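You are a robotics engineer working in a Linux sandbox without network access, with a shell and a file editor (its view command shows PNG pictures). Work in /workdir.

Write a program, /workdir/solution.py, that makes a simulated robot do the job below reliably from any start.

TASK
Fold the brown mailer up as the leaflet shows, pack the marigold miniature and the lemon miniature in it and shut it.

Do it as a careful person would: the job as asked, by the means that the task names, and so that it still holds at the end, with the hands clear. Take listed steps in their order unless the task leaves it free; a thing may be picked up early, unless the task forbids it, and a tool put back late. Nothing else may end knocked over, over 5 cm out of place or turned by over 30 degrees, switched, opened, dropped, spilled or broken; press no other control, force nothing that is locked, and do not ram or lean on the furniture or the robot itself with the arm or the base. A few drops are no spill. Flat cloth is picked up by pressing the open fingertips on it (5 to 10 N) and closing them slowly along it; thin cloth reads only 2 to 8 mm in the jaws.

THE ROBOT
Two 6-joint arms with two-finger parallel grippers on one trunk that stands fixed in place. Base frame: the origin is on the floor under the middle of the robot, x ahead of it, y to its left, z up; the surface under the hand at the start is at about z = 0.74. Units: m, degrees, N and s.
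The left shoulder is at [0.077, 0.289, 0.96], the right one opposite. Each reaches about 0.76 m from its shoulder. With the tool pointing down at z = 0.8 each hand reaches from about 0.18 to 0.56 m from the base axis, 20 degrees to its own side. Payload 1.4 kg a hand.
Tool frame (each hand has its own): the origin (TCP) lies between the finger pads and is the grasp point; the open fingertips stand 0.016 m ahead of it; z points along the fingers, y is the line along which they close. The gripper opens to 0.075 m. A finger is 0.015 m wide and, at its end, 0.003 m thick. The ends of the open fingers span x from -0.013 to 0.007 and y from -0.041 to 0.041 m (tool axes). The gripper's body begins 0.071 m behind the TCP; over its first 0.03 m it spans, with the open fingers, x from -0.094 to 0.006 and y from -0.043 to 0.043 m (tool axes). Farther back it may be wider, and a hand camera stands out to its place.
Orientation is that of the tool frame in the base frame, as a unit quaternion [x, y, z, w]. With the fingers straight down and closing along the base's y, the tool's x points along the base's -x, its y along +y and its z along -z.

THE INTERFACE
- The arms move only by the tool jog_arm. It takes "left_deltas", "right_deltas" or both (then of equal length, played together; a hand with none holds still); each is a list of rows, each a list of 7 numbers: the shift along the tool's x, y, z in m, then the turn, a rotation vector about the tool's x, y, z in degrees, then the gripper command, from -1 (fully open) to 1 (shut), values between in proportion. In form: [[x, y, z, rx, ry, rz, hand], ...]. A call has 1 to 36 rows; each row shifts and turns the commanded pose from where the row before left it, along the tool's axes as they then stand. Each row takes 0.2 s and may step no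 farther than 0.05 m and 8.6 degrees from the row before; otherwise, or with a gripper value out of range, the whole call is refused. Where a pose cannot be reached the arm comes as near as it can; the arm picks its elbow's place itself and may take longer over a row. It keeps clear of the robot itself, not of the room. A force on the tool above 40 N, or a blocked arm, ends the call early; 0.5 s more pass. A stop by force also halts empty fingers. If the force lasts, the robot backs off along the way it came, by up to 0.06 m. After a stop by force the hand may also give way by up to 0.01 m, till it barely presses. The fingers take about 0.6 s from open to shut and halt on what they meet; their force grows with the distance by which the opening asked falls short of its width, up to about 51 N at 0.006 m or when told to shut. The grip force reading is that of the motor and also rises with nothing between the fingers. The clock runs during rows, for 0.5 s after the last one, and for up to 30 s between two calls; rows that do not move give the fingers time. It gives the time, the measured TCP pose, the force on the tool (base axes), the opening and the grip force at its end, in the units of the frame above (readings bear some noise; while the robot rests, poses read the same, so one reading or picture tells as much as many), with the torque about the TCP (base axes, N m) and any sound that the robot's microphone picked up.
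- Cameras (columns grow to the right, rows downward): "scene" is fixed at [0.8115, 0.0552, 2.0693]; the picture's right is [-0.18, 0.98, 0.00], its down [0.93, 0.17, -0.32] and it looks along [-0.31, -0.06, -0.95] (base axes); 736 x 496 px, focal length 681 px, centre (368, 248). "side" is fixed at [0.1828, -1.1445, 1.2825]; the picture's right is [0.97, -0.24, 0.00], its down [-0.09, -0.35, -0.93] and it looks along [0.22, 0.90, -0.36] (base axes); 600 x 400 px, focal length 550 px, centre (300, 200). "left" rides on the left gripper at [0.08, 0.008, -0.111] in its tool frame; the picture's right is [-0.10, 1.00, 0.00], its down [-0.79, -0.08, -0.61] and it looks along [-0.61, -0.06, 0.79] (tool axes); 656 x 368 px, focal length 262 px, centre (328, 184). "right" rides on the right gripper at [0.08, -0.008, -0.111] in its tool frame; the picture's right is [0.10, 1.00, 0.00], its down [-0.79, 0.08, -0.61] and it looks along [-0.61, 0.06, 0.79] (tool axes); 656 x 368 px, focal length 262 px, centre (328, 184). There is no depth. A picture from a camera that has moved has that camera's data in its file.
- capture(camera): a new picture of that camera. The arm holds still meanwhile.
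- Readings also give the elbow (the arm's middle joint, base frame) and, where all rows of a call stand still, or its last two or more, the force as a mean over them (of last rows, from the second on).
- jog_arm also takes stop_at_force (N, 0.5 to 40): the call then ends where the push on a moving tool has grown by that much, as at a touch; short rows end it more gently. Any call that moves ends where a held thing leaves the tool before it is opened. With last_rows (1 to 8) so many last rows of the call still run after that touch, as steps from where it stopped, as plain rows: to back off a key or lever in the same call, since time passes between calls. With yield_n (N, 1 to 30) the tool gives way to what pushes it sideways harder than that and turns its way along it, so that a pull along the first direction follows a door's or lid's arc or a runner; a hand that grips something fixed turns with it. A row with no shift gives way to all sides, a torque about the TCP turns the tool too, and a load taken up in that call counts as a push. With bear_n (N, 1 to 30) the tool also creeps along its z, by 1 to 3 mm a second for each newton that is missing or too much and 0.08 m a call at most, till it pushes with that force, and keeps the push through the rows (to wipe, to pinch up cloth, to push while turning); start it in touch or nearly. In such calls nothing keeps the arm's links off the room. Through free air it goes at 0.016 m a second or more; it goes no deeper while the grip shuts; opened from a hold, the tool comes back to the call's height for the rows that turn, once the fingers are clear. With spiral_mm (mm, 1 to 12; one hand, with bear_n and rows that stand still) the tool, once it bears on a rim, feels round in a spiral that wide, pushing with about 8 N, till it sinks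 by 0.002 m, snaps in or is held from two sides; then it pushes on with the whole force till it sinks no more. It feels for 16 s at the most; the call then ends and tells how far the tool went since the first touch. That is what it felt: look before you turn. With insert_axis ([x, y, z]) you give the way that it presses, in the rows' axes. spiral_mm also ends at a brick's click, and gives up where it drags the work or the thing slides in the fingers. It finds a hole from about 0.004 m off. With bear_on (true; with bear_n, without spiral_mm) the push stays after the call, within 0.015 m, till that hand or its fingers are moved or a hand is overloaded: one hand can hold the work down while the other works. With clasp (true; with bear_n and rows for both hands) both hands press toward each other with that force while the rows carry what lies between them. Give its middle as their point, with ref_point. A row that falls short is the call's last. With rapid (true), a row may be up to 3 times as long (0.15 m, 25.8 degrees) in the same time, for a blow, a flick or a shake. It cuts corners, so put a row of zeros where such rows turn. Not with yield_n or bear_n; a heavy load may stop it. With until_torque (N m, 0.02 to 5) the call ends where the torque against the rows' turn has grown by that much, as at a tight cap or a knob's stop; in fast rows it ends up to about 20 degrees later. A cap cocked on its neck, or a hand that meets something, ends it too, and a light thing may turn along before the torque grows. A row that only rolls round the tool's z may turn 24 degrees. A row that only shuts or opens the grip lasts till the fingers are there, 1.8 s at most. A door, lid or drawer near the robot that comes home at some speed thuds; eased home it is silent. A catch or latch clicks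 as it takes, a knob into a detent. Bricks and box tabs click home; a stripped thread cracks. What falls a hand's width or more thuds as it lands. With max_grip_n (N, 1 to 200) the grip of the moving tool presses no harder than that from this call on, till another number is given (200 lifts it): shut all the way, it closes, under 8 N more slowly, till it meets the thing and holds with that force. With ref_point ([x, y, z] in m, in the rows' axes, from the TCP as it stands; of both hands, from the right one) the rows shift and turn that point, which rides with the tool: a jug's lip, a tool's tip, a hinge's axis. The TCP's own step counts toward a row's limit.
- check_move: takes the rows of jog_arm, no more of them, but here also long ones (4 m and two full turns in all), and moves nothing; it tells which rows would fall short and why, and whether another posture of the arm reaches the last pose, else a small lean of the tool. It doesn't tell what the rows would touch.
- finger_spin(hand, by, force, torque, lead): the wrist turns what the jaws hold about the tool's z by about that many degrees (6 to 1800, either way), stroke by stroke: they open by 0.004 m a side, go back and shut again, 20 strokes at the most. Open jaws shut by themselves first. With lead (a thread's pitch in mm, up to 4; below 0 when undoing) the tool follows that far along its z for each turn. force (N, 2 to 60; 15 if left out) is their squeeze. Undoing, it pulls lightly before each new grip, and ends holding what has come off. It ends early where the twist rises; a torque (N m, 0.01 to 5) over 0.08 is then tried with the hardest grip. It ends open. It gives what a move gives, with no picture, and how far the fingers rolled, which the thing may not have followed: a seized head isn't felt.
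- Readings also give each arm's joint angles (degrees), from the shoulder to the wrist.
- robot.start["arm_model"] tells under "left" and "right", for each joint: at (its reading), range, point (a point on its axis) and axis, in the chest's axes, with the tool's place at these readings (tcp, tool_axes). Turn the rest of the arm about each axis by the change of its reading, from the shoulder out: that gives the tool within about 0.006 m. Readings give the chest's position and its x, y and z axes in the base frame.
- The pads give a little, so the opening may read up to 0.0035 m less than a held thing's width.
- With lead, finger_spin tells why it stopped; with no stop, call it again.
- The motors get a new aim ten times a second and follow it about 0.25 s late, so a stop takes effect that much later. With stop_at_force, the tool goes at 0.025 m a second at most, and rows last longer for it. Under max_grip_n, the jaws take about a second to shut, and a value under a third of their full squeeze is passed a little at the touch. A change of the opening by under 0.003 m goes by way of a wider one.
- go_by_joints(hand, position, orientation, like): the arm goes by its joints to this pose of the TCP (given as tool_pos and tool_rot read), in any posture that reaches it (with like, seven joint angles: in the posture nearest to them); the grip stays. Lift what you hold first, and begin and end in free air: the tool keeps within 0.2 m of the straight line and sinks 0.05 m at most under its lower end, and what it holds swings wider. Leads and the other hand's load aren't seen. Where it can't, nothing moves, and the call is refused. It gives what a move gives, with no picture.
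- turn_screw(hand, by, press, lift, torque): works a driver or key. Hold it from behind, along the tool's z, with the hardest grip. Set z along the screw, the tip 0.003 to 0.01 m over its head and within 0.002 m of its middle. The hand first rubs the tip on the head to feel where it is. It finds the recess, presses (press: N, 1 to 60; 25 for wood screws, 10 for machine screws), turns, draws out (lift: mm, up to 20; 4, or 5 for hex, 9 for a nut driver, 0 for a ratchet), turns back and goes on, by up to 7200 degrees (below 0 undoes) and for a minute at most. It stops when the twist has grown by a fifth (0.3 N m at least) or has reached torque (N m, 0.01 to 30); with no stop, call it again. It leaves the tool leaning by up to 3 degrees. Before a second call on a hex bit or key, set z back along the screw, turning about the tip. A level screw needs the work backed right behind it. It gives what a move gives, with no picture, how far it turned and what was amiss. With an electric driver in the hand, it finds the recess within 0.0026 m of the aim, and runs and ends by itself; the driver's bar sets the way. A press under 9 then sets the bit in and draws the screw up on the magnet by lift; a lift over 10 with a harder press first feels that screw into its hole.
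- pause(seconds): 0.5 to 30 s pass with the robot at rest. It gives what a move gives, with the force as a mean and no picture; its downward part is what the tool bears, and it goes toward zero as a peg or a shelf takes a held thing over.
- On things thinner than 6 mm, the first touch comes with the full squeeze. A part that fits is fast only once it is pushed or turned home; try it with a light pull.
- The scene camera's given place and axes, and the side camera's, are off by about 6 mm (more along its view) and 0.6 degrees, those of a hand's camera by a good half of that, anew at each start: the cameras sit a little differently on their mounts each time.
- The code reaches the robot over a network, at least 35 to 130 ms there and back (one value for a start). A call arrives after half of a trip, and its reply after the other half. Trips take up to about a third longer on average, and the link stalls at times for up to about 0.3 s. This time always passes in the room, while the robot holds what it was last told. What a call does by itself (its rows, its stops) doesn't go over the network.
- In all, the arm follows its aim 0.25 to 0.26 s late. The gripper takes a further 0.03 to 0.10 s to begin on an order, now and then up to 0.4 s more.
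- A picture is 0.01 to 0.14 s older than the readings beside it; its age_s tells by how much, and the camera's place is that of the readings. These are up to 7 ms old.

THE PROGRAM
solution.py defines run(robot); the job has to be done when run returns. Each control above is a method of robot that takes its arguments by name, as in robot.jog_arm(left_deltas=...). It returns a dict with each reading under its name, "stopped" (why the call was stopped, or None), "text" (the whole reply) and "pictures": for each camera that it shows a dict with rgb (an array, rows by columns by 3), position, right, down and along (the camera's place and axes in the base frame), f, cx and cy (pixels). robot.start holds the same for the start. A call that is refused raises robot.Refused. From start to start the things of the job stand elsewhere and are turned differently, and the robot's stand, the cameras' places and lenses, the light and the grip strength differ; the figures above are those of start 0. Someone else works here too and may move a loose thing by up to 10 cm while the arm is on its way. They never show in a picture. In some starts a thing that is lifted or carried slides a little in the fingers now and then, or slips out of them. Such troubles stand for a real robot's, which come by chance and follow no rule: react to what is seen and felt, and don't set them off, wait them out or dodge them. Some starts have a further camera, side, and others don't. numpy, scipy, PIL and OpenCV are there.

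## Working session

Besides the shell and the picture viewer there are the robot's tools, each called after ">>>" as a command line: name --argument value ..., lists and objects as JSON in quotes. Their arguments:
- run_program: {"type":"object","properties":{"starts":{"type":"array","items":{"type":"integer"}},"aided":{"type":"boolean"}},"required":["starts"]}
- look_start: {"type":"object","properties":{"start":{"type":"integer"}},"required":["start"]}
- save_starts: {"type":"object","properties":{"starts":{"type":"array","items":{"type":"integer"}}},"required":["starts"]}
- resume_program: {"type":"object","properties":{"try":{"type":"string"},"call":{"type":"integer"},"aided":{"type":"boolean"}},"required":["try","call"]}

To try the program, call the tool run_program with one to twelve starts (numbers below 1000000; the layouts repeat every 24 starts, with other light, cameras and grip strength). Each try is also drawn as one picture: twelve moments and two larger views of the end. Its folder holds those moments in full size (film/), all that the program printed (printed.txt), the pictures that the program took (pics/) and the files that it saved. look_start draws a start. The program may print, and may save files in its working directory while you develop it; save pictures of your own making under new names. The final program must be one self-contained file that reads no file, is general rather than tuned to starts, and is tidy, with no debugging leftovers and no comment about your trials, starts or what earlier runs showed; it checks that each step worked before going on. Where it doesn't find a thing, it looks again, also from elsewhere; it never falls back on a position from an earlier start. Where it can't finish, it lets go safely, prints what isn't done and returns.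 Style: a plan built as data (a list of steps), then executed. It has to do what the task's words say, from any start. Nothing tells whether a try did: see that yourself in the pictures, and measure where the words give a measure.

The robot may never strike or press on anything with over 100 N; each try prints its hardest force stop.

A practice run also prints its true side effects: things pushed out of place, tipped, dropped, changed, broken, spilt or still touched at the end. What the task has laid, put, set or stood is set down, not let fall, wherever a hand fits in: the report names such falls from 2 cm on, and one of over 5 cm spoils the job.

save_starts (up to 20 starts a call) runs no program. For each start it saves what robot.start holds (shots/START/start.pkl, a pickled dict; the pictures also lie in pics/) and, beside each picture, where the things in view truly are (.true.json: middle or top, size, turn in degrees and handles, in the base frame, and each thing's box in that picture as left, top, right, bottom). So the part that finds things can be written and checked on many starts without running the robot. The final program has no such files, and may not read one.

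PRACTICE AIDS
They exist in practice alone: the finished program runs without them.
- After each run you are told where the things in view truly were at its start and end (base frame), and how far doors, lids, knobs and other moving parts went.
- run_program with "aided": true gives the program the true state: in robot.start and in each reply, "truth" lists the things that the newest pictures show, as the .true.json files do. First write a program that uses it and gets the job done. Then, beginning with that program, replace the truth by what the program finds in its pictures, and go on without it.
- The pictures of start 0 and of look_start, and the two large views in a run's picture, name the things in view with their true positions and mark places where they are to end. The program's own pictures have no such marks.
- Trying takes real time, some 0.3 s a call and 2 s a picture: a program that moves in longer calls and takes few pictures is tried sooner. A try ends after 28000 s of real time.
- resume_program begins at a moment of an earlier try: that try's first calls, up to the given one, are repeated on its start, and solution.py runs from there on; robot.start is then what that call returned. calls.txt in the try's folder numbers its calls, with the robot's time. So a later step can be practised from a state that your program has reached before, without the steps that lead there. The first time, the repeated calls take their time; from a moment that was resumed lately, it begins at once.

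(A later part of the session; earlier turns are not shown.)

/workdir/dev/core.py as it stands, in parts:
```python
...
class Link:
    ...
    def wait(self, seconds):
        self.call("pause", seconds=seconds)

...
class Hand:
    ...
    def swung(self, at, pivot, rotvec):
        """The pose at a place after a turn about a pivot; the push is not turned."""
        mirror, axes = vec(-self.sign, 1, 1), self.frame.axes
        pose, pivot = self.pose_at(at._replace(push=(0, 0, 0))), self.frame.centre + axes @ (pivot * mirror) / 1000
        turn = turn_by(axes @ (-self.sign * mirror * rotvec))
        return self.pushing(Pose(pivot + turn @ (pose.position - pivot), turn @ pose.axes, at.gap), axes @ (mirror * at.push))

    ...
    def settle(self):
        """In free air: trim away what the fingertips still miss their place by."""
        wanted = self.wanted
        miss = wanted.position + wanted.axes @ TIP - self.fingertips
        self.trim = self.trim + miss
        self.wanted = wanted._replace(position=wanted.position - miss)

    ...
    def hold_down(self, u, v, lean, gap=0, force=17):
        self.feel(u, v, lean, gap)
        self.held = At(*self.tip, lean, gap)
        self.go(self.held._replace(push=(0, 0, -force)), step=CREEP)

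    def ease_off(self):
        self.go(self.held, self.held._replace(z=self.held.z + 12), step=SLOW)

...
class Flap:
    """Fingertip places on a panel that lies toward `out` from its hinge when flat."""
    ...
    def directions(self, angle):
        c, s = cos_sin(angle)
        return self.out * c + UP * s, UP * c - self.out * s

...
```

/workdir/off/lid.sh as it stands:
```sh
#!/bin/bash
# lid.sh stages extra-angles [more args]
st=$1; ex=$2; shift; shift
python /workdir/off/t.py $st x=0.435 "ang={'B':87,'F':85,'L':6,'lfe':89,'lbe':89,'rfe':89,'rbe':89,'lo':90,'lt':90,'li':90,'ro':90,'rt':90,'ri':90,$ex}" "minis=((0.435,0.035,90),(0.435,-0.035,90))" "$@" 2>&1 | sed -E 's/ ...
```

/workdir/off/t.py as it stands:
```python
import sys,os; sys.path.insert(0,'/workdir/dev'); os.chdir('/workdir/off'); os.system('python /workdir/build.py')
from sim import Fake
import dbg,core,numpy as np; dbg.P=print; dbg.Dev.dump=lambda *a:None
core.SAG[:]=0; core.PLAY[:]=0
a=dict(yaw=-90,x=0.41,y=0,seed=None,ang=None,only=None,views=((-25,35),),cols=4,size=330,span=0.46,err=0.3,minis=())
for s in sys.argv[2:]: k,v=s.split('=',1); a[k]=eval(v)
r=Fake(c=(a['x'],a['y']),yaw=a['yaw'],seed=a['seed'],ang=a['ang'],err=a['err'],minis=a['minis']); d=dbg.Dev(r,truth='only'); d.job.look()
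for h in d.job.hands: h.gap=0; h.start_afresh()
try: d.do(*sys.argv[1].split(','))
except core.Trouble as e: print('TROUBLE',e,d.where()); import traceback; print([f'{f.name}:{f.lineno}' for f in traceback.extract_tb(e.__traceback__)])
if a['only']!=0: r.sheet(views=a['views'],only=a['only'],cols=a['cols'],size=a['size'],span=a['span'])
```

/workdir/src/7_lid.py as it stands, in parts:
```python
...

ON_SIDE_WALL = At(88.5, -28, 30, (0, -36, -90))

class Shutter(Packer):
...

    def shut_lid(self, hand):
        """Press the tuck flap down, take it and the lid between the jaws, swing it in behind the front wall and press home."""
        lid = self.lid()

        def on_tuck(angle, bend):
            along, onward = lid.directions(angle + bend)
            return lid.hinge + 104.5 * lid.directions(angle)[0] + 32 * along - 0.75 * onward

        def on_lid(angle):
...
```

```bash
cd /workdir && python - <<'E'
p='src/7_lid.py'; s=open(p).read()
s=s.replace("ON_SIDE_WALL = ","BEHIND_THE_BOX = (25, 61, (55, 0, -90))\nON_SIDE_WALL = ",1)
a=s.index("    def shut_lid")
s=s[:a]+'''    def back_up(self, hand):
        """Stand a finger on the table against the back wall."""
        u, v, lean = BEHIND_THE_BOX
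        hand.go(At(190, 10, 90, (40, -5, -90)), At(170, 85, 35, lean), At(u, 85, 15, lean), step=0.025)
        hand.settle()
        hand.go(At(u, v, 15, lean), step=SLOW)
        hand.hold_down(*BEHIND_THE_BOX, force=13)

    def leave_back(self, hand):
        u, v, lean = BEHIND_THE_BOX
        hand.ease_off()
        hand.go(At(u, 85, 15, lean), At(170, 85, 35, lean), At(190, 10, 90, (40, -5, -90)))

    def tuck_in(self, hand):
        """Bring the lid down by the tuck flap and push that in behind the front wall; the rear jaw keeps the lid down."""
        lid = Flap((-15, 55), (0, 1), 54.7)

        def on_tuck(lid, angle, bend):
            along, onward = lid.directions(angle + bend)
            return lid.hinge + 104.5 * lid.directions(angle)[0] + 31 * along - 0.75 * onward

        def on_lid(angle):
            along, onward = lid.directions(angle)
            return lid.hinge + 64 * along - 0.75 * onward

        def by_tip(tip, side, tilt, gap, push=(0, 0, 0)):
            return hand.swung(At(*tip + vec(0, side * gap / 2, 2.5), (28, 0, 0), gap, push=push), tip, (tilt, 0, 0))

        def pressing(angle, bend, tilt, gap, force):
            return by_tip(on_tuck(lid, angle, bend), 1, tilt, gap, force * lid.directions(angle + bend)[1])

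        def astride(angle, bend, force):
            span = on_lid(angle) - on_tuck(lid, angle, bend)
            return pressing(angle, bend, np.degrees(np.arctan2(span[2], span[1])), np.linalg.norm(span) + 2, force)

        standing = self.mailer["back"] + self.mailer["lid"]
        start = on_tuck(Flap((-15, self.lid().hinge[1]), (0, 1), 54.7), standing, self.mailer["tuck"])
        hand.go(At(170, -10, 200, (25, -10, -30), 64), by_tip(start + 25 * UP, 1, 14, 64), step=0.03)
        hand.settle()
        hand.go(by_tip(start, 1, 14, 64), step=SLOW)
        hand.go(*(pressing(angle, 76, tilt, 64, 3) for angle, tilt in ((100, 10), (112, 6), (124, 2), (134, -4)) if angle > standing), step=0.006)
        hand.go(*(astride(*row) for row in ((139, 80, 3.5), (141, 90, 4.5))), step=0.003)
        hand.go(*(astride(*row) for row in ((143, 100, 5.5), (145, 110, 6), (146, 117, 6))), step=0.003)
        hand.go(*(astride(angle, 117, 6) for angle in (153, 160)), step=0.004)
        hand.go(*(by_tip(on_lid(angle), -1, tilt, gap, (0, shove, -2)) for angle, tilt, gap, shove in
                  ((162, 21, 43, 4), (164, 16, 48, 2), (166, 11, 53, 1), (168, 6, 58, 0), (170, 1, 64, 0))), step=0.003)
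        hand.go(by_tip(on_lid(175), -1, -4, 68, -3 * UP), step=0.003)
        hand.go(by_tip(on_lid(181), -1, -6, 68, -8 * UP), step=0.003)
        self.link.wait(6)
        hand.go(by_tip(on_lid(181), -1, -6, 68), by_tip(on_lid(181) + 25 * UP, -1, -6, 68), step=CREEP)
        hand.go(At(0, -20, 190, (28, -12, 0), 68), At(170, -10, 190, (25, -10, -30), 68))
'''
open(p,'w').write(s)
E
MU=0.5 off/lid.sh back_up:left,tuck_in:right,leave_back:left "'lw':92,'rw':92,'T':52" "views=((150,30),)" "only=range(7,22)" cols=5 size=270 span=0.45 | sed 's/l.f:table=[0-9]* //'
```

```text
[1 5s] back_up: F=85 B=85 L=6 T=52 lw=92 rw=92 l(25 85 14.8) F(3 -10 4)   | gap120 lim(15, 'l', -9, 3, 103, 73, 90, -9)
[2 6s] back_up:  l(25 63 16.0) F(1 10 -3)  l.f:B=0 l.f:L=1 | gap120 lim(36, 'l')
[3 7s] feel<hold_down:  l(25 63 15.6) F(1 9 -3)  l.f:B=0 l.f:L=1 | gap120 lim(36, 'l')
[4 8s] feel<hold_down: B=87 box(0 -2 1 t0) l(25 60 7.4) F(2 1 3)  l.f:B=1 l.f:L=1 | gap120 lim(36, 'l')
[5 8s] feel<hold_down:  box(0 -2 1 t0) l(25 59 2.7) F(2 -7 4)  l.f:B=1 l.f:L=0 | gap120 lim(36, 'l')
[6 9s] feel<hold_down:  box(0 -2 1 t0) l(25 60 2.4) F(3 -7 5)  | gap120 lim(36, 'l')
[7 11s] hold_down<back_up:  box(-0 -2 1 t0) l(25 60 1.9) F(-0 11 11)  l.f:B=0 l.f:L=0 | gap120 lim(37, 'l')
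== [7] back_up:left (0.433 0.000 -89) F=85 B=87 L=6 T=52 lw=92 rw=92  real 2s
[8 15s] tuck_in:  box(-0 -2 2 t0) r(-15 57 212.5) F(6 -9 -4) o64.0  l.f:B=0 l.f:L=0 | gap120 lim(16, 'r')
[9 16s] tuck_in:  box(-1 -2 2 t0) r(-16 57 188.9) F(-5 9 3) o64.0  l.f:B=0 l.f:L=0 r.f:T=1 | gap116 lim(31, 'r')
[10 20s] tuck_in: B=91 L=50 T=56 r(-19 -14 116.6) F(3 -9 2) o64.1  r.f:T=4 | gap65 lim(38, 'r')
[11 22s] tuck_in: L=64 r(-14 -22 98.5) F(-3 2 2) o54.3  r.f:T=5 l.f:B=3 | gap65 lim(37, 'r')
[12 24s] tuck_in: B=85 L=76 T=73 box(3 2 5 t0) r(-7 -27 85.5) F(-2 -2 3) o42.0  l.f:B=6 r.f:T=9 | gap72 lim(51, 'r')
[13 25s] tuck_in: L=86 T=59 box(2 2 6 t0) r(-7 -31 77.2) F(11 -20 34) o41.8  l.f:B=19 r.f:T=42 | gap82 lim(59, 'r')
[14 29s] tuck_in: B=91 L=78 T=50 box(-0 4 6 t0) r(-16 -36 69.1) F(4 -6 2) o64.0  l.f:B=18 r.f:T=38 r.f:L=2 | gap71 lim(56, 'r')
[15 30s] tuck_in: L=83 box(-1 3 6 t0) r(-17 -39 66.5) F(3 -6 3) o68.0  r.f:L=2 | gap66 lim(50, 'r')
[16 31s] tuck_in: T=42 box(-5 3 6 t0) r(-23 -38 65.0) F(0 -3 11) o67.9  r.f:L=13 l.f:B=1 | gap62 lim(48, 'r')
[17 37s] tuck_in wait: L=86 box(-13 3 4 t0)  l.f:B=2 r.f:L=12 | gap9  lim(999,)
[18 39s] tuck_in: L=66 box(-14 2 4 t0) r(-20 -41 87.8) F(-1 1 -2) o68.0  r.f:L=8 l.f:B=0 | gap57 lim(45, 'r')
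[19 43s] tuck_in: L=50 box(-14 2 4 t0) r(169 -10 190.4) F(-1 0 -3) o68.0  r.f:L=1 r.f:T=0 l.f:B=0 | gap74 lim(35, 'r')
== [19] tuck_in:right (0.437 0.014 -86) F=84 B=89 L=50 T=41 lw=92 rw=92  real 12s
[20 45s] ease_off<leave_back: B=88 box(-14 -1 5 t0) l(25 59 14.2) F(-1 8 -4)  l.f:B=1 | gap120 lim(35, 'l')
[21 48s] leave_back:  box(-14 -1 5 t0) l(190 9 89.7) F(3 7 -1)  l.f:B=1 | gap120 lim(21, 'l')
== [21] leave_back:left (0.434 0.014 -85) F=83 B=86 L=49 T=41 lw=92 rw=92  real 12s
Traceback (most recent call last):
  File "/workdir/off/t.py", line 11, in <module>
    if a['only']!=0: r.sheet(views=a['views'],only=a['only'],cols=a['cols'],size=a['size'],span=a['span'])
                     ~~~~~~~^^^^^^^^^^^^^^^^^^^^^^^^^^^^^^^^^^^^^^^^^^^^^^^^^^^^^^^^^^^^^^^^^^^^^^^^^^^^^^
  File "/workdir/dev/sim.py", line 131, in sheet
    for tag,sh,c in (s.snaps if only is None else [s.snaps[i] for i in only]):
                                                   ~~~~~~~^^^
IndexError: list index out of range
```

View /workdir/v/a.jpg

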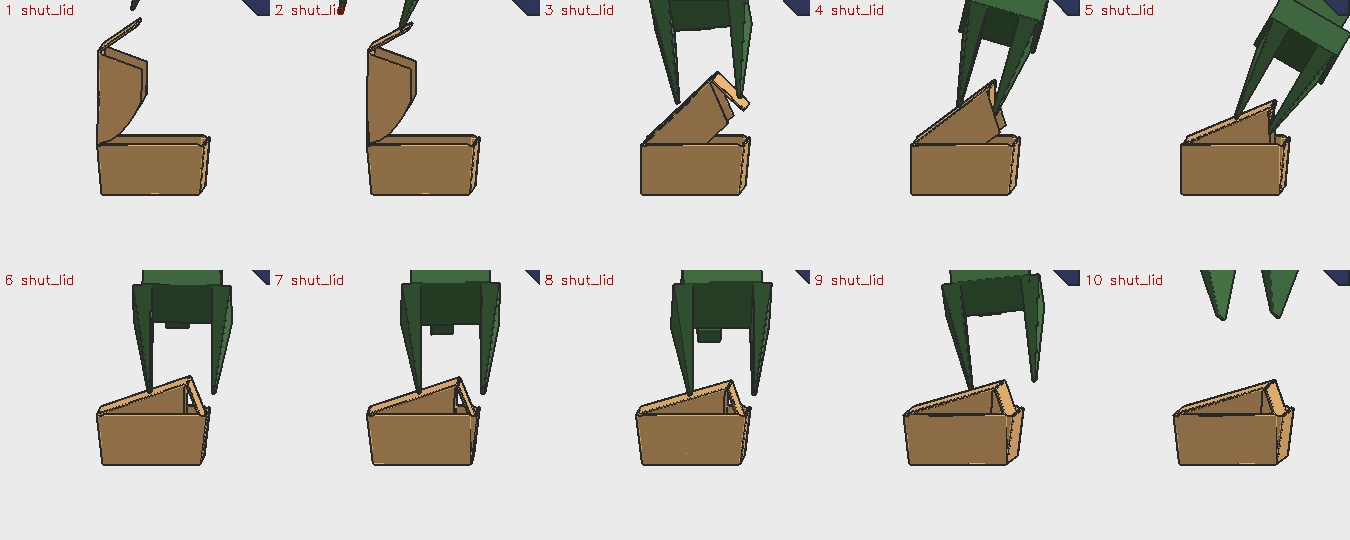

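```bash
cd /workdir; ls; wc -l src/*.py
```

```text
avg.py
build.py
dev
fitarm.py
fitkp.py
geo.py
last.sh
mont.py
o.sh
off
pics
runs
s.sh
shots
solution.py
src
start0
survey.py
top.py
v
z.py
  353 src/1_arm.py
   75 src/2_mailer.py
  207 src/3_see.py
   77 src/4_watch.py
  306 src/5_fold.py
  171 src/6_pack.py
  131 src/7_lid.py
 1320 total
```

```bash
cd /workdir; cat src/1_arm.py src/2_mailer.py
```

```text
"""Fold the brown mailer, pack the two miniatures in it and shut it.

Places on the mailer are in millimetres in its own frame: u runs along it, v toward the lid and z up
from the table. For the left hand u is mirrored, so one set of moves serves both sides.
"""
import re
from collections import namedtuple
from contextlib import contextmanager

import cv2
import numpy as np
from scipy.ndimage import map_coordinates
from scipy.optimize import least_squares
from scipy.spatial.transform import Rotation

TABLE = 0.74


class Trouble(Exception):
    """A move did not go as meant."""


class Slip(Trouble):
    """What the jaws carried has left them."""


# ---------------------------------------------------------------- geometry

def vec(*numbers):
    return np.array(numbers, float)


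def unit(v):
    return np.asarray(v, float) / np.linalg.norm(v)


def cos_sin(degrees):
    return np.cos(np.radians(degrees)), np.sin(np.radians(degrees))


def wrap(degrees):
    return (degrees + 180) % 360 - 180


def turn_by(rotvec):
    """The matrix of a rotation vector in degrees."""
    return cv2.Rodrigues(np.radians(np.asarray(rotvec, float)))[0]


def turn_of(matrix):
    """The rotation vector, in degrees, of a matrix."""
    return np.degrees(Rotation.from_matrix(matrix).as_rotvec())


def yawed(degrees):
    return turn_by([0, 0, degrees])


def attitude(lean_u, lean_v, heading):
    """Tool axes: fingers down, camera toward the heading, and then the wrist leant toward +u and +v."""
    return turn_by([-lean_v, lean_u, 0]) @ yawed(heading) @ np.diag([1.0, -1, -1])


class Frame(dict):
    """A place on the table: x, y and yaw."""

    @property
    def centre(self):
        return vec(self["x"], self["y"], TABLE)

    @property
    def axes(self):
        return yawed(self["yaw"])

    def toward(self, goal, share):
        return Frame(x=self["x"] + share * (goal["x"] - self["x"]), y=self["y"] + share * (goal["y"] - self["y"]),
                     yaw=self["yaw"] + share * wrap(goal["yaw"] - self["yaw"]))

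    def near(self, other, distance, degrees):
        return np.linalg.norm(other.centre - self.centre) < distance and abs(wrap(other["yaw"] - self["yaw"])) < degrees


# ---------------------------------------------------------------- the arms

LIMITS = np.array([[-148, 173], [-88, 118], [34, 175], [-88, 88], [2, 178], [-118, 118]], float)
STIFFNESS = vec(300, 450, 250, 13, 15, 15)           # N m per radian
FRICTION = vec(0.08, 0.2, 0.12, 0.58, 0.62, 0.65)    # degrees that a joint trails its command
PLAY = vec(0.1, 0.07, 0.04, 0.12, 0.16, 0.15)        # degrees that it trails its own reading
SAG = vec(0, 0, 0.11, 0.45, 0.42, 0)                 # degrees per N m that it gives unseen
LINKS = np.array([[0.02, 0, 0], [0, 0, 0.264], [-0.06, 0, 0.245], [0, 0, 0.0733], [0, 0, 0], [0.044, 0, 0.167]])
TIP = vec(0, 0, 0.016)

Arm = namedtuple("Arm", "position axes joints joint_axes")


def forward(sign, q):
    """The arm's pose at the joint angles q; sign is 1 for the left arm and -1 for the right."""
    local = np.array([[0, 0, -sign], [0, 1, 0], [0, 1, 0], [0, 1, 0], [-sign, 0, 0], [0, 0, -sign]], float)
    position, axes, joints, joint_axes = vec(0.06, sign * 0.3, 0.96), np.eye(3), [], []
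    for axis, angle, link in zip(local, q - vec(0, 0, 0, 0, 90, 0), LINKS):
        joints.append(position)
        joint_axes.append(axes @ axis)
        axes = axes @ turn_by(axis * angle)
        position = position + axes @ link
    return Arm(position, axes, np.array(joints), np.array(joint_axes))


def inverse(sign, position, axes):
    """Joint angles for a tool pose; they lie beyond the limits where it is out of reach."""
    wrist = position - axes @ LINKS[5] - vec(0.06, sign * 0.3, 0.96)
    azimuth = np.degrees(np.arctan2(wrist[1], wrist[0]))
    local = yawed(-azimuth) @ axes
    sway = np.degrees(np.arcsin(-local[1, 2]))
    pitch = np.degrees(np.arctan2(local[0, 2], local[2, 2])) % 360
    rest = (turn_by([0, pitch, 0]) @ turn_by([sway, 0, 0])).T @ local
    roll = np.degrees(np.arctan2(rest[1, 0], rest[0, 0]))
    c, s = cos_sin(pitch)
    out, up = np.hypot(wrist[0], wrist[1]) - 0.02 - 0.0733 * s, wrist[2] - 0.0733 * c
    upper, fore, span = 0.264, np.hypot(0.06, 0.245), np.hypot(out, up)
    bend = np.arccos(np.clip((span ** 2 - upper ** 2 - fore ** 2) / (2 * upper * fore), -1, 1))
    shoulder = np.degrees(np.arctan2(out, up) - np.arctan2(fore * np.sin(bend), upper + fore * np.cos(bend)))
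    elbow = np.degrees(bend + np.arctan2(0.06, 0.245))
    return vec(-sign * azimuth, shoulder, elbow, pitch - shoulder - elbow, 90 - sign * sway, -sign * roll)


def torques(arm, point, force):
    return (np.cross(point - arm.joints, force) * arm.joint_axes).sum(1)


def sag(sign, q):
    """How far the arm's weight bends each joint beyond its reading."""
    arm = forward(sign, q)
    masses = ((0.9, arm.joints[2:4].mean(0), 3), (0.8, arm.joints[3] / 4 + arm.joints[4] * 3 / 4, 4),
              (0.7, arm.position + arm.axes @ vec(-0.035, 0, -0.09), 6))
    return SAG * sum(torques(arm, point, vec(0, 0, -9.81 * mass)) * (np.arange(6) < n) for mass, point, n in masses)


# A fingertip place in the frame that the hand works in. lean: see attitude; gap: the opening; jaw: 1 or -1 puts the
# inner or outer fingertip there instead of their middle; push: the force to exert there, in N.
At = namedtuple("At", "u v z lean gap jaw push", defaults=(0, 0, (0, 0, 0)))
Pose = namedtuple("Pose", "position axes gap")

FAST, BRISK, SLOW, CREEP = 0.035, 0.02, 0.008, 0.005    # metres in a row


class Link:
    """The robot and its latest readings."""

    def __init__(self, robot):
        self.robot, self.readings, self.clicks, self.hands = robot, dict(robot.start), 0, []

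    def call(self, control, **arguments):
        try:
            reply = getattr(self.robot, control)(**arguments)
        except self.robot.Refused as refusal:
            raise Trouble(str(refusal))
        self.readings.update(reply)
        self.clicks += reply["text"].count("click")
        return reply

    def wait(self, seconds):
        self.call("pause", seconds=seconds)

    def play(self, paths, carrying=False, **options):
        """Lead each hand through its list of poses, one pose a row, all hands together."""
        for hand, poses in paths.items():
            if min(map(hand.margin, poses)) < 0:
                raise Trouble(f"the {hand.name} hand cannot reach that far")
        while paths:
            length = min(36, max(map(len, paths.values())))
            paths = {hand: poses + poses[-1:] * (length - len(poses)) for hand, poses in paths.items()}
            rows = {hand.name + "_deltas": [hand.row_to(pose) for pose in poses[:length]] for hand, poses in paths.items()}
            reply = self.call("jog_arm", **rows, **options)
            stop = reply["stopped"] or ("a pose was out of reach" if "out of reach" in reply["text"] else "")
            if not stop:
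                paths = {hand: poses[length:] for hand, poses in paths.items() if poses[length:]}
            elif "held thing" in stop and not carrying:    # card that springs from the jaws; both hands must aim anew
                row = re.search(r"row (\d+)", stop)
                paths = {hand: paths[hand][int(row[1]) - 1 if row else 0:] if hand in paths else [hand.wanted] * 2 for hand in self.hands}
                for hand, poses in paths.items():
                    hand.sent, hand.wanted = hand.reading, poses[0]
            else:
                for hand in self.hands:
                    hand.start_afresh()
                raise Slip(stop) if "held thing" in stop else Trouble(stop)


class Hand:
    """One arm, moved by where its fingers truly are rather than by where they are read."""

    def __init__(self, link, name, frame):
        self.link, self.name, self.frame = link, name, frame
        self.sign = 1 if name == "left" else -1
        self.offsets, self.shift, self.mount = np.zeros(6), np.zeros(3), np.zeros(6)    # from calibration
        self.gap = 75
        self.start_afresh()
        link.hands.append(self)

    def start_afresh(self):
        self.drag = np.zeros(6)    # -1 to 1: the way that each joint last moved
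        self.trim = np.zeros(3)
        self.sent = self.reading
        self.wanted = self.pose

    @property
    def reading(self):
        readings = self.link.readings
        return vec(*readings[self.name + "_tool_pos"]), Rotation.from_quat(readings[self.name + "_tool_rot"]).as_matrix()

    @property
    def joints(self):
        """The joint angles, corrected for all but the calibration."""
        q = inverse(self.sign, *self.reading)
        return q + sag(self.sign, q) - PLAY * self.drag

    @property
    def arm(self):
        arm = forward(self.sign, self.joints + self.offsets)
        return arm._replace(position=arm.position + self.shift, joints=arm.joints + self.shift)

    @property
    def pose(self):
        return Pose(*self.arm[:2], self.gap)

    @property
    def opening(self):
        return 1000 * self.link.readings[self.name + "_opening"]

    @property
    def force(self):
        return vec(*self.link.readings[self.name + "_ft_force"])

    @property
    def fingertips(self):
        pose = self.pose
        return pose.position + pose.axes @ TIP

    @property
    def tip(self):
        """The fingertips' place in the frame that the hand works in."""
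        return 1000 * self.frame.axes.T @ (self.fingertips - self.frame.centre) * vec(-self.sign, 1, 1)

    def joints_for(self, pose):
        return inverse(self.sign, pose.position + self.trim - self.shift, pose.axes) - self.offsets

    def margin(self, place):
        """Degrees left to the nearest joint limit there; below 0 it is out of reach."""
        q = self.joints_for(self.pose_at(place))
        return min((q - LIMITS[:, 0]).min(), (LIMITS[:, 1] - q).min())

    def row_to(self, pose):
        """The row that brings the fingers to a pose, leading them by what friction and weight hold back."""
        q = self.joints_for(pose)
        self.drag = np.clip(self.drag + 1.5 * (q - self.joints_for(self.wanted)) / FRICTION, -1, 1)
        position, axes = forward(self.sign, q - sag(self.sign, q) + (FRICTION + PLAY) * self.drag)[:2]
        before, before_axes = self.sent
        shift, turn = before_axes.T @ (position - before), turn_of(before_axes.T @ axes)
        share = 1 / max(1, np.linalg.norm(shift) / 0.048, np.linalg.norm(turn) / 8.3)
        self.sent = before + before_axes @ shift * share, before_axes @ turn_by(turn * share)
        self.wanted, self.gap = pose, pose.gap
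        return [float(number) for number in (*shift * share, *turn * share, 1 - 2 * pose.gap / 75)]

    def pose_at(self, at, frame=None):
        if isinstance(at, Pose):
            return at
        side, frame = -self.sign, frame or self.frame
        lean_u, lean_v, heading = at.lean
        axes = frame.axes @ attitude(side * lean_u, lean_v, heading if side > 0 else 180 - heading)
        tip = frame.centre + frame.axes @ vec(side * at.u, at.v, at.z) / 1000
        position = tip - axes @ (TIP + vec(0, side * at.jaw * at.gap / 2000, 0))
        return self.pushing(Pose(position, axes, at.gap), frame.axes @ (vec(*at.push) * vec(side, 1, 1)))

    def swung(self, at, pivot, rotvec):
        """The pose at a place after a turn about a pivot; the push is not turned."""
        mirror, axes = vec(-self.sign, 1, 1), self.frame.axes
        pose, pivot = self.pose_at(at._replace(push=(0, 0, 0))), self.frame.centre + axes @ (pivot * mirror) / 1000
        turn = turn_by(axes @ (-self.sign * mirror * rotvec))
        return self.pushing(Pose(pivot + turn @ (pose.position - pivot), turn @ pose.axes, at.gap), axes @ (mirror * at.push))

    @contextmanager
    def working_in(self, frame):
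        usual, self.frame = self.frame, frame
        try:
            yield
        finally:
            self.frame = usual

    def pushing(self, pose, force):
        """The pose to ask for so that the fingertips, held at the given one, exert the force."""
        if not np.any(force):
            return pose
        q = inverse(self.sign, pose.position - self.shift, pose.axes)
        load = torques(forward(self.sign, q), pose.position + pose.axes @ TIP - self.shift, force)
        arm = forward(self.sign, q + np.degrees(load / STIFFNESS))
        return Pose(arm.position + self.shift, arm.axes, pose.gap)

    def upright(self, tip, force=0, heading=180, gap=0):
        """The pose with the fingertips at a point of the robot's frame that leans least toward the shoulder."""
        inward = unit(vec(0.06, self.sign * 0.3) - tip[:2])
        for lean in range(0, 50, 2):
            axes = attitude(*lean * inward, heading)
            pose = Pose(tip - axes @ TIP, axes, gap)
            if self.margin(pose) > 6:
                break
        return self.pushing(pose, force)

    def path(self, places, step, turn=6):
        """Poses along straight lines through the places; the tool turns the way that the joints allow."""
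        poses, last = [], self.wanted
        for goal in map(self.pose_at, places):
            q0, q1 = (inverse(self.sign, pose.position - self.shift, pose.axes) for pose in (last, goal))
            sweep = [forward(self.sign, q0 + (q1 - q0) * t).axes for t in np.linspace(0, 1, 7)]
            swing = 6 * max(np.linalg.norm(turn_of(a.T @ b)) for a, b in zip(sweep, sweep[1:]))
            shift = goal.position - last.position
            n = int(np.ceil(max(np.linalg.norm(shift) / step, swing / turn, 0.5)))
            poses += [Pose(last.position + shift * t, forward(self.sign, q0 + (q1 - q0) * t).axes, goal.gap)
                      for t in np.arange(1, n + 1) / n]
            last = goal
        return poses

    def go(self, *places, step=BRISK, turn=6, **options):
        self.link.play({self: self.path(places, step, turn)}, **options)

    def settle(self):
        """In free air: trim away what the fingertips still miss their place by."""
        wanted = self.wanted
        miss = wanted.position + wanted.axes @ TIP - self.fingertips
        self.trim = self.trim + miss
        self.wanted = wanted._replace(position=wanted.position - miss)

    def grip(self, gap, **options):
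        self.link.play({self: [self.wanted._replace(gap=gap)] * 4}, **options)

    def feel(self, u, v, lean, gap=0, level=0):
        """Lower the fingertips till they bear on something at about that level; gives the height to ask for to just touch it."""
        self.go(At(u, v, level + 15, lean, gap), step=0.012)
        self.settle()
        self.go(At(u, v, level + 8, lean, gap), step=CREEP)
        free, droop = self.force[2], self.tip[2] - level - 8
        for z in level + np.arange(3.5, -9, -2.2):
            self.go(At(u, v, z, lean, gap), step=CREEP)
            load, short = self.force[2] - free, self.tip[2] - droop - z
            if load > 3 or (load > 1 and short > 1):
                return z + max(short, 0) + 0.1 * load
        raise Trouble("felt nothing under the fingers")

    def hold_down(self, u, v, lean, gap=0, force=17):
        self.feel(u, v, lean, gap)
        self.held = At(*self.tip, lean, gap)
        self.go(self.held._replace(push=(0, 0, -force)), step=CREEP)

    def ease_off(self):
        self.go(self.held, self.held._replace(z=self.held.z + 12), step=SLOW)

# ---------------------------------------------------------------- the mailer

def mirrored(outline):
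    return [(-u, v) for u, v in reversed(outline)]


def symmetric(outline):
    return outline + mirrored(outline)


# parent: the panel that it hangs on; hinge: a point of the crease; axis: about which it folds up
Panel = namedtuple("Panel", "parent hinge axis outline")


def blank():
    ear = [(88.3, 55.5), (135, 55.5), (138, 59), (138, 89.5), (112, 104.5), (88.3, 105.8)]
    wing = [(82.4, 108.5), (95, 112.5), (106, 121), (116, 133), (123, 144), (128.5, 156), (128.5, 192), (82.4, 208.5)]
    tabs = [(149.5, -51.5), (202, -48.5), (202, -41), (203.6, -39), (203.6, -18), (202, -16)]
    panels = {
        "base": Panel(None, (0, 0), (0, 0), symmetric([(90.8, -53.5), (90.8, 53.5)])),
        "front": Panel("base", (0, -53.5), (-1, 0),
                       symmetric([(0.1, -96.2), (7.4, -99.3), (10.5, -106.7), (88.3, -106.7), (88.3, -53.5)])),
        "back": Panel("base", (0, 53.5), (1, 0), symmetric([(88.3, 53.5), (88.3, 107.6)])),
        "lid": Panel("back", (0, 107.6), (1, 0), symmetric([(82.4, 107.6), (82.4, 212.1)])),
        "tuck": Panel("lid", (0, 212.1), (1, 0),
                      symmetric([(78.5, 212.1), (78.5, 242), (76.3, 249), (71.7, 255.2), (66, 259.2), (59, 261)])),
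    }
    for side, sign in (("right", 1), ("left", -1)):
        for name, parent, u, outline in (
                ("front ear", "front", 88.3, [(u, -v) for u, v in reversed(ear)]),
                ("back ear", "back", 88.3, ear),
                ("wing", "lid", 82.4, wing),
                ("outer", "base", 90.8, [(90.8, -54.3), (144.9, -54.3), (144.9, 54.3), (90.8, 54.3)]),
                ("top", side + " outer", 144.9, [(144.9, -52), (149.5, -51.5), (149.5, 51.5), (144.9, 52)]),
                ("inner", side + " top", 149.5, tabs + [(u, -v) for u, v in reversed(tabs)])):
            panels[f"{side} {name}"] = Panel(parent, (sign * u, 0), (0, -sign), outline if sign > 0 else mirrored(outline))
    return panels


def rim_of(outline, spacing=5):
    """Points along an outline, each with the outline's direction there."""
    corners, points = np.array(outline, float), []
    for a, b in zip(corners, np.roll(corners, -1, 0)):
        n = max(1, round(np.linalg.norm(b - a) / spacing))
        points += [(*(a + (b - a) * (i + 0.5) / n), *unit(b - a)) for i in range(n)]
    return np.array(points)


PANELS = blank()
RIMS = {name: rim_of(panel.outline) for name, panel in PANELS.items()}


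class Mailer(Frame):
    """What is known of the mailer: x, y, yaw, the angle of each crease (0 is flat), and the tilt of
    the base about its back crease while the mailer lies on its back wall."""

    def __init__(self, known=()):
        super().__init__(dict.fromkeys(("x", "y", "yaw", "tilt", *PANELS), 0.0), **dict(known))

    def placings(self):
        """For each panel the matrix that takes its flat (u, v, 1) into the robot's frame."""
        placed = {None: (self.axes / 1000, self.centre + vec(0, 0, 0.00075))}
        for name, panel in PANELS.items():
            axes, origin = placed[panel.parent]
            hinge, fold = vec(*panel.hinge, 0), turn_by(vec(*panel.axis, 0) * self[name])
            if name == "base":
                hinge, fold = vec(0, 53.5, 0), turn_by([-self["tilt"], 0, 0])
            placed[name] = axes @ fold, origin + axes @ (hinge - fold @ hinge)
        return {name: np.column_stack([placed[name][0][:, :2], placed[name][1]]) for name in PANELS}


def placed(placing, points):
    return np.asarray(points) @ placing[:, :2].T + placing[:, 2]
```

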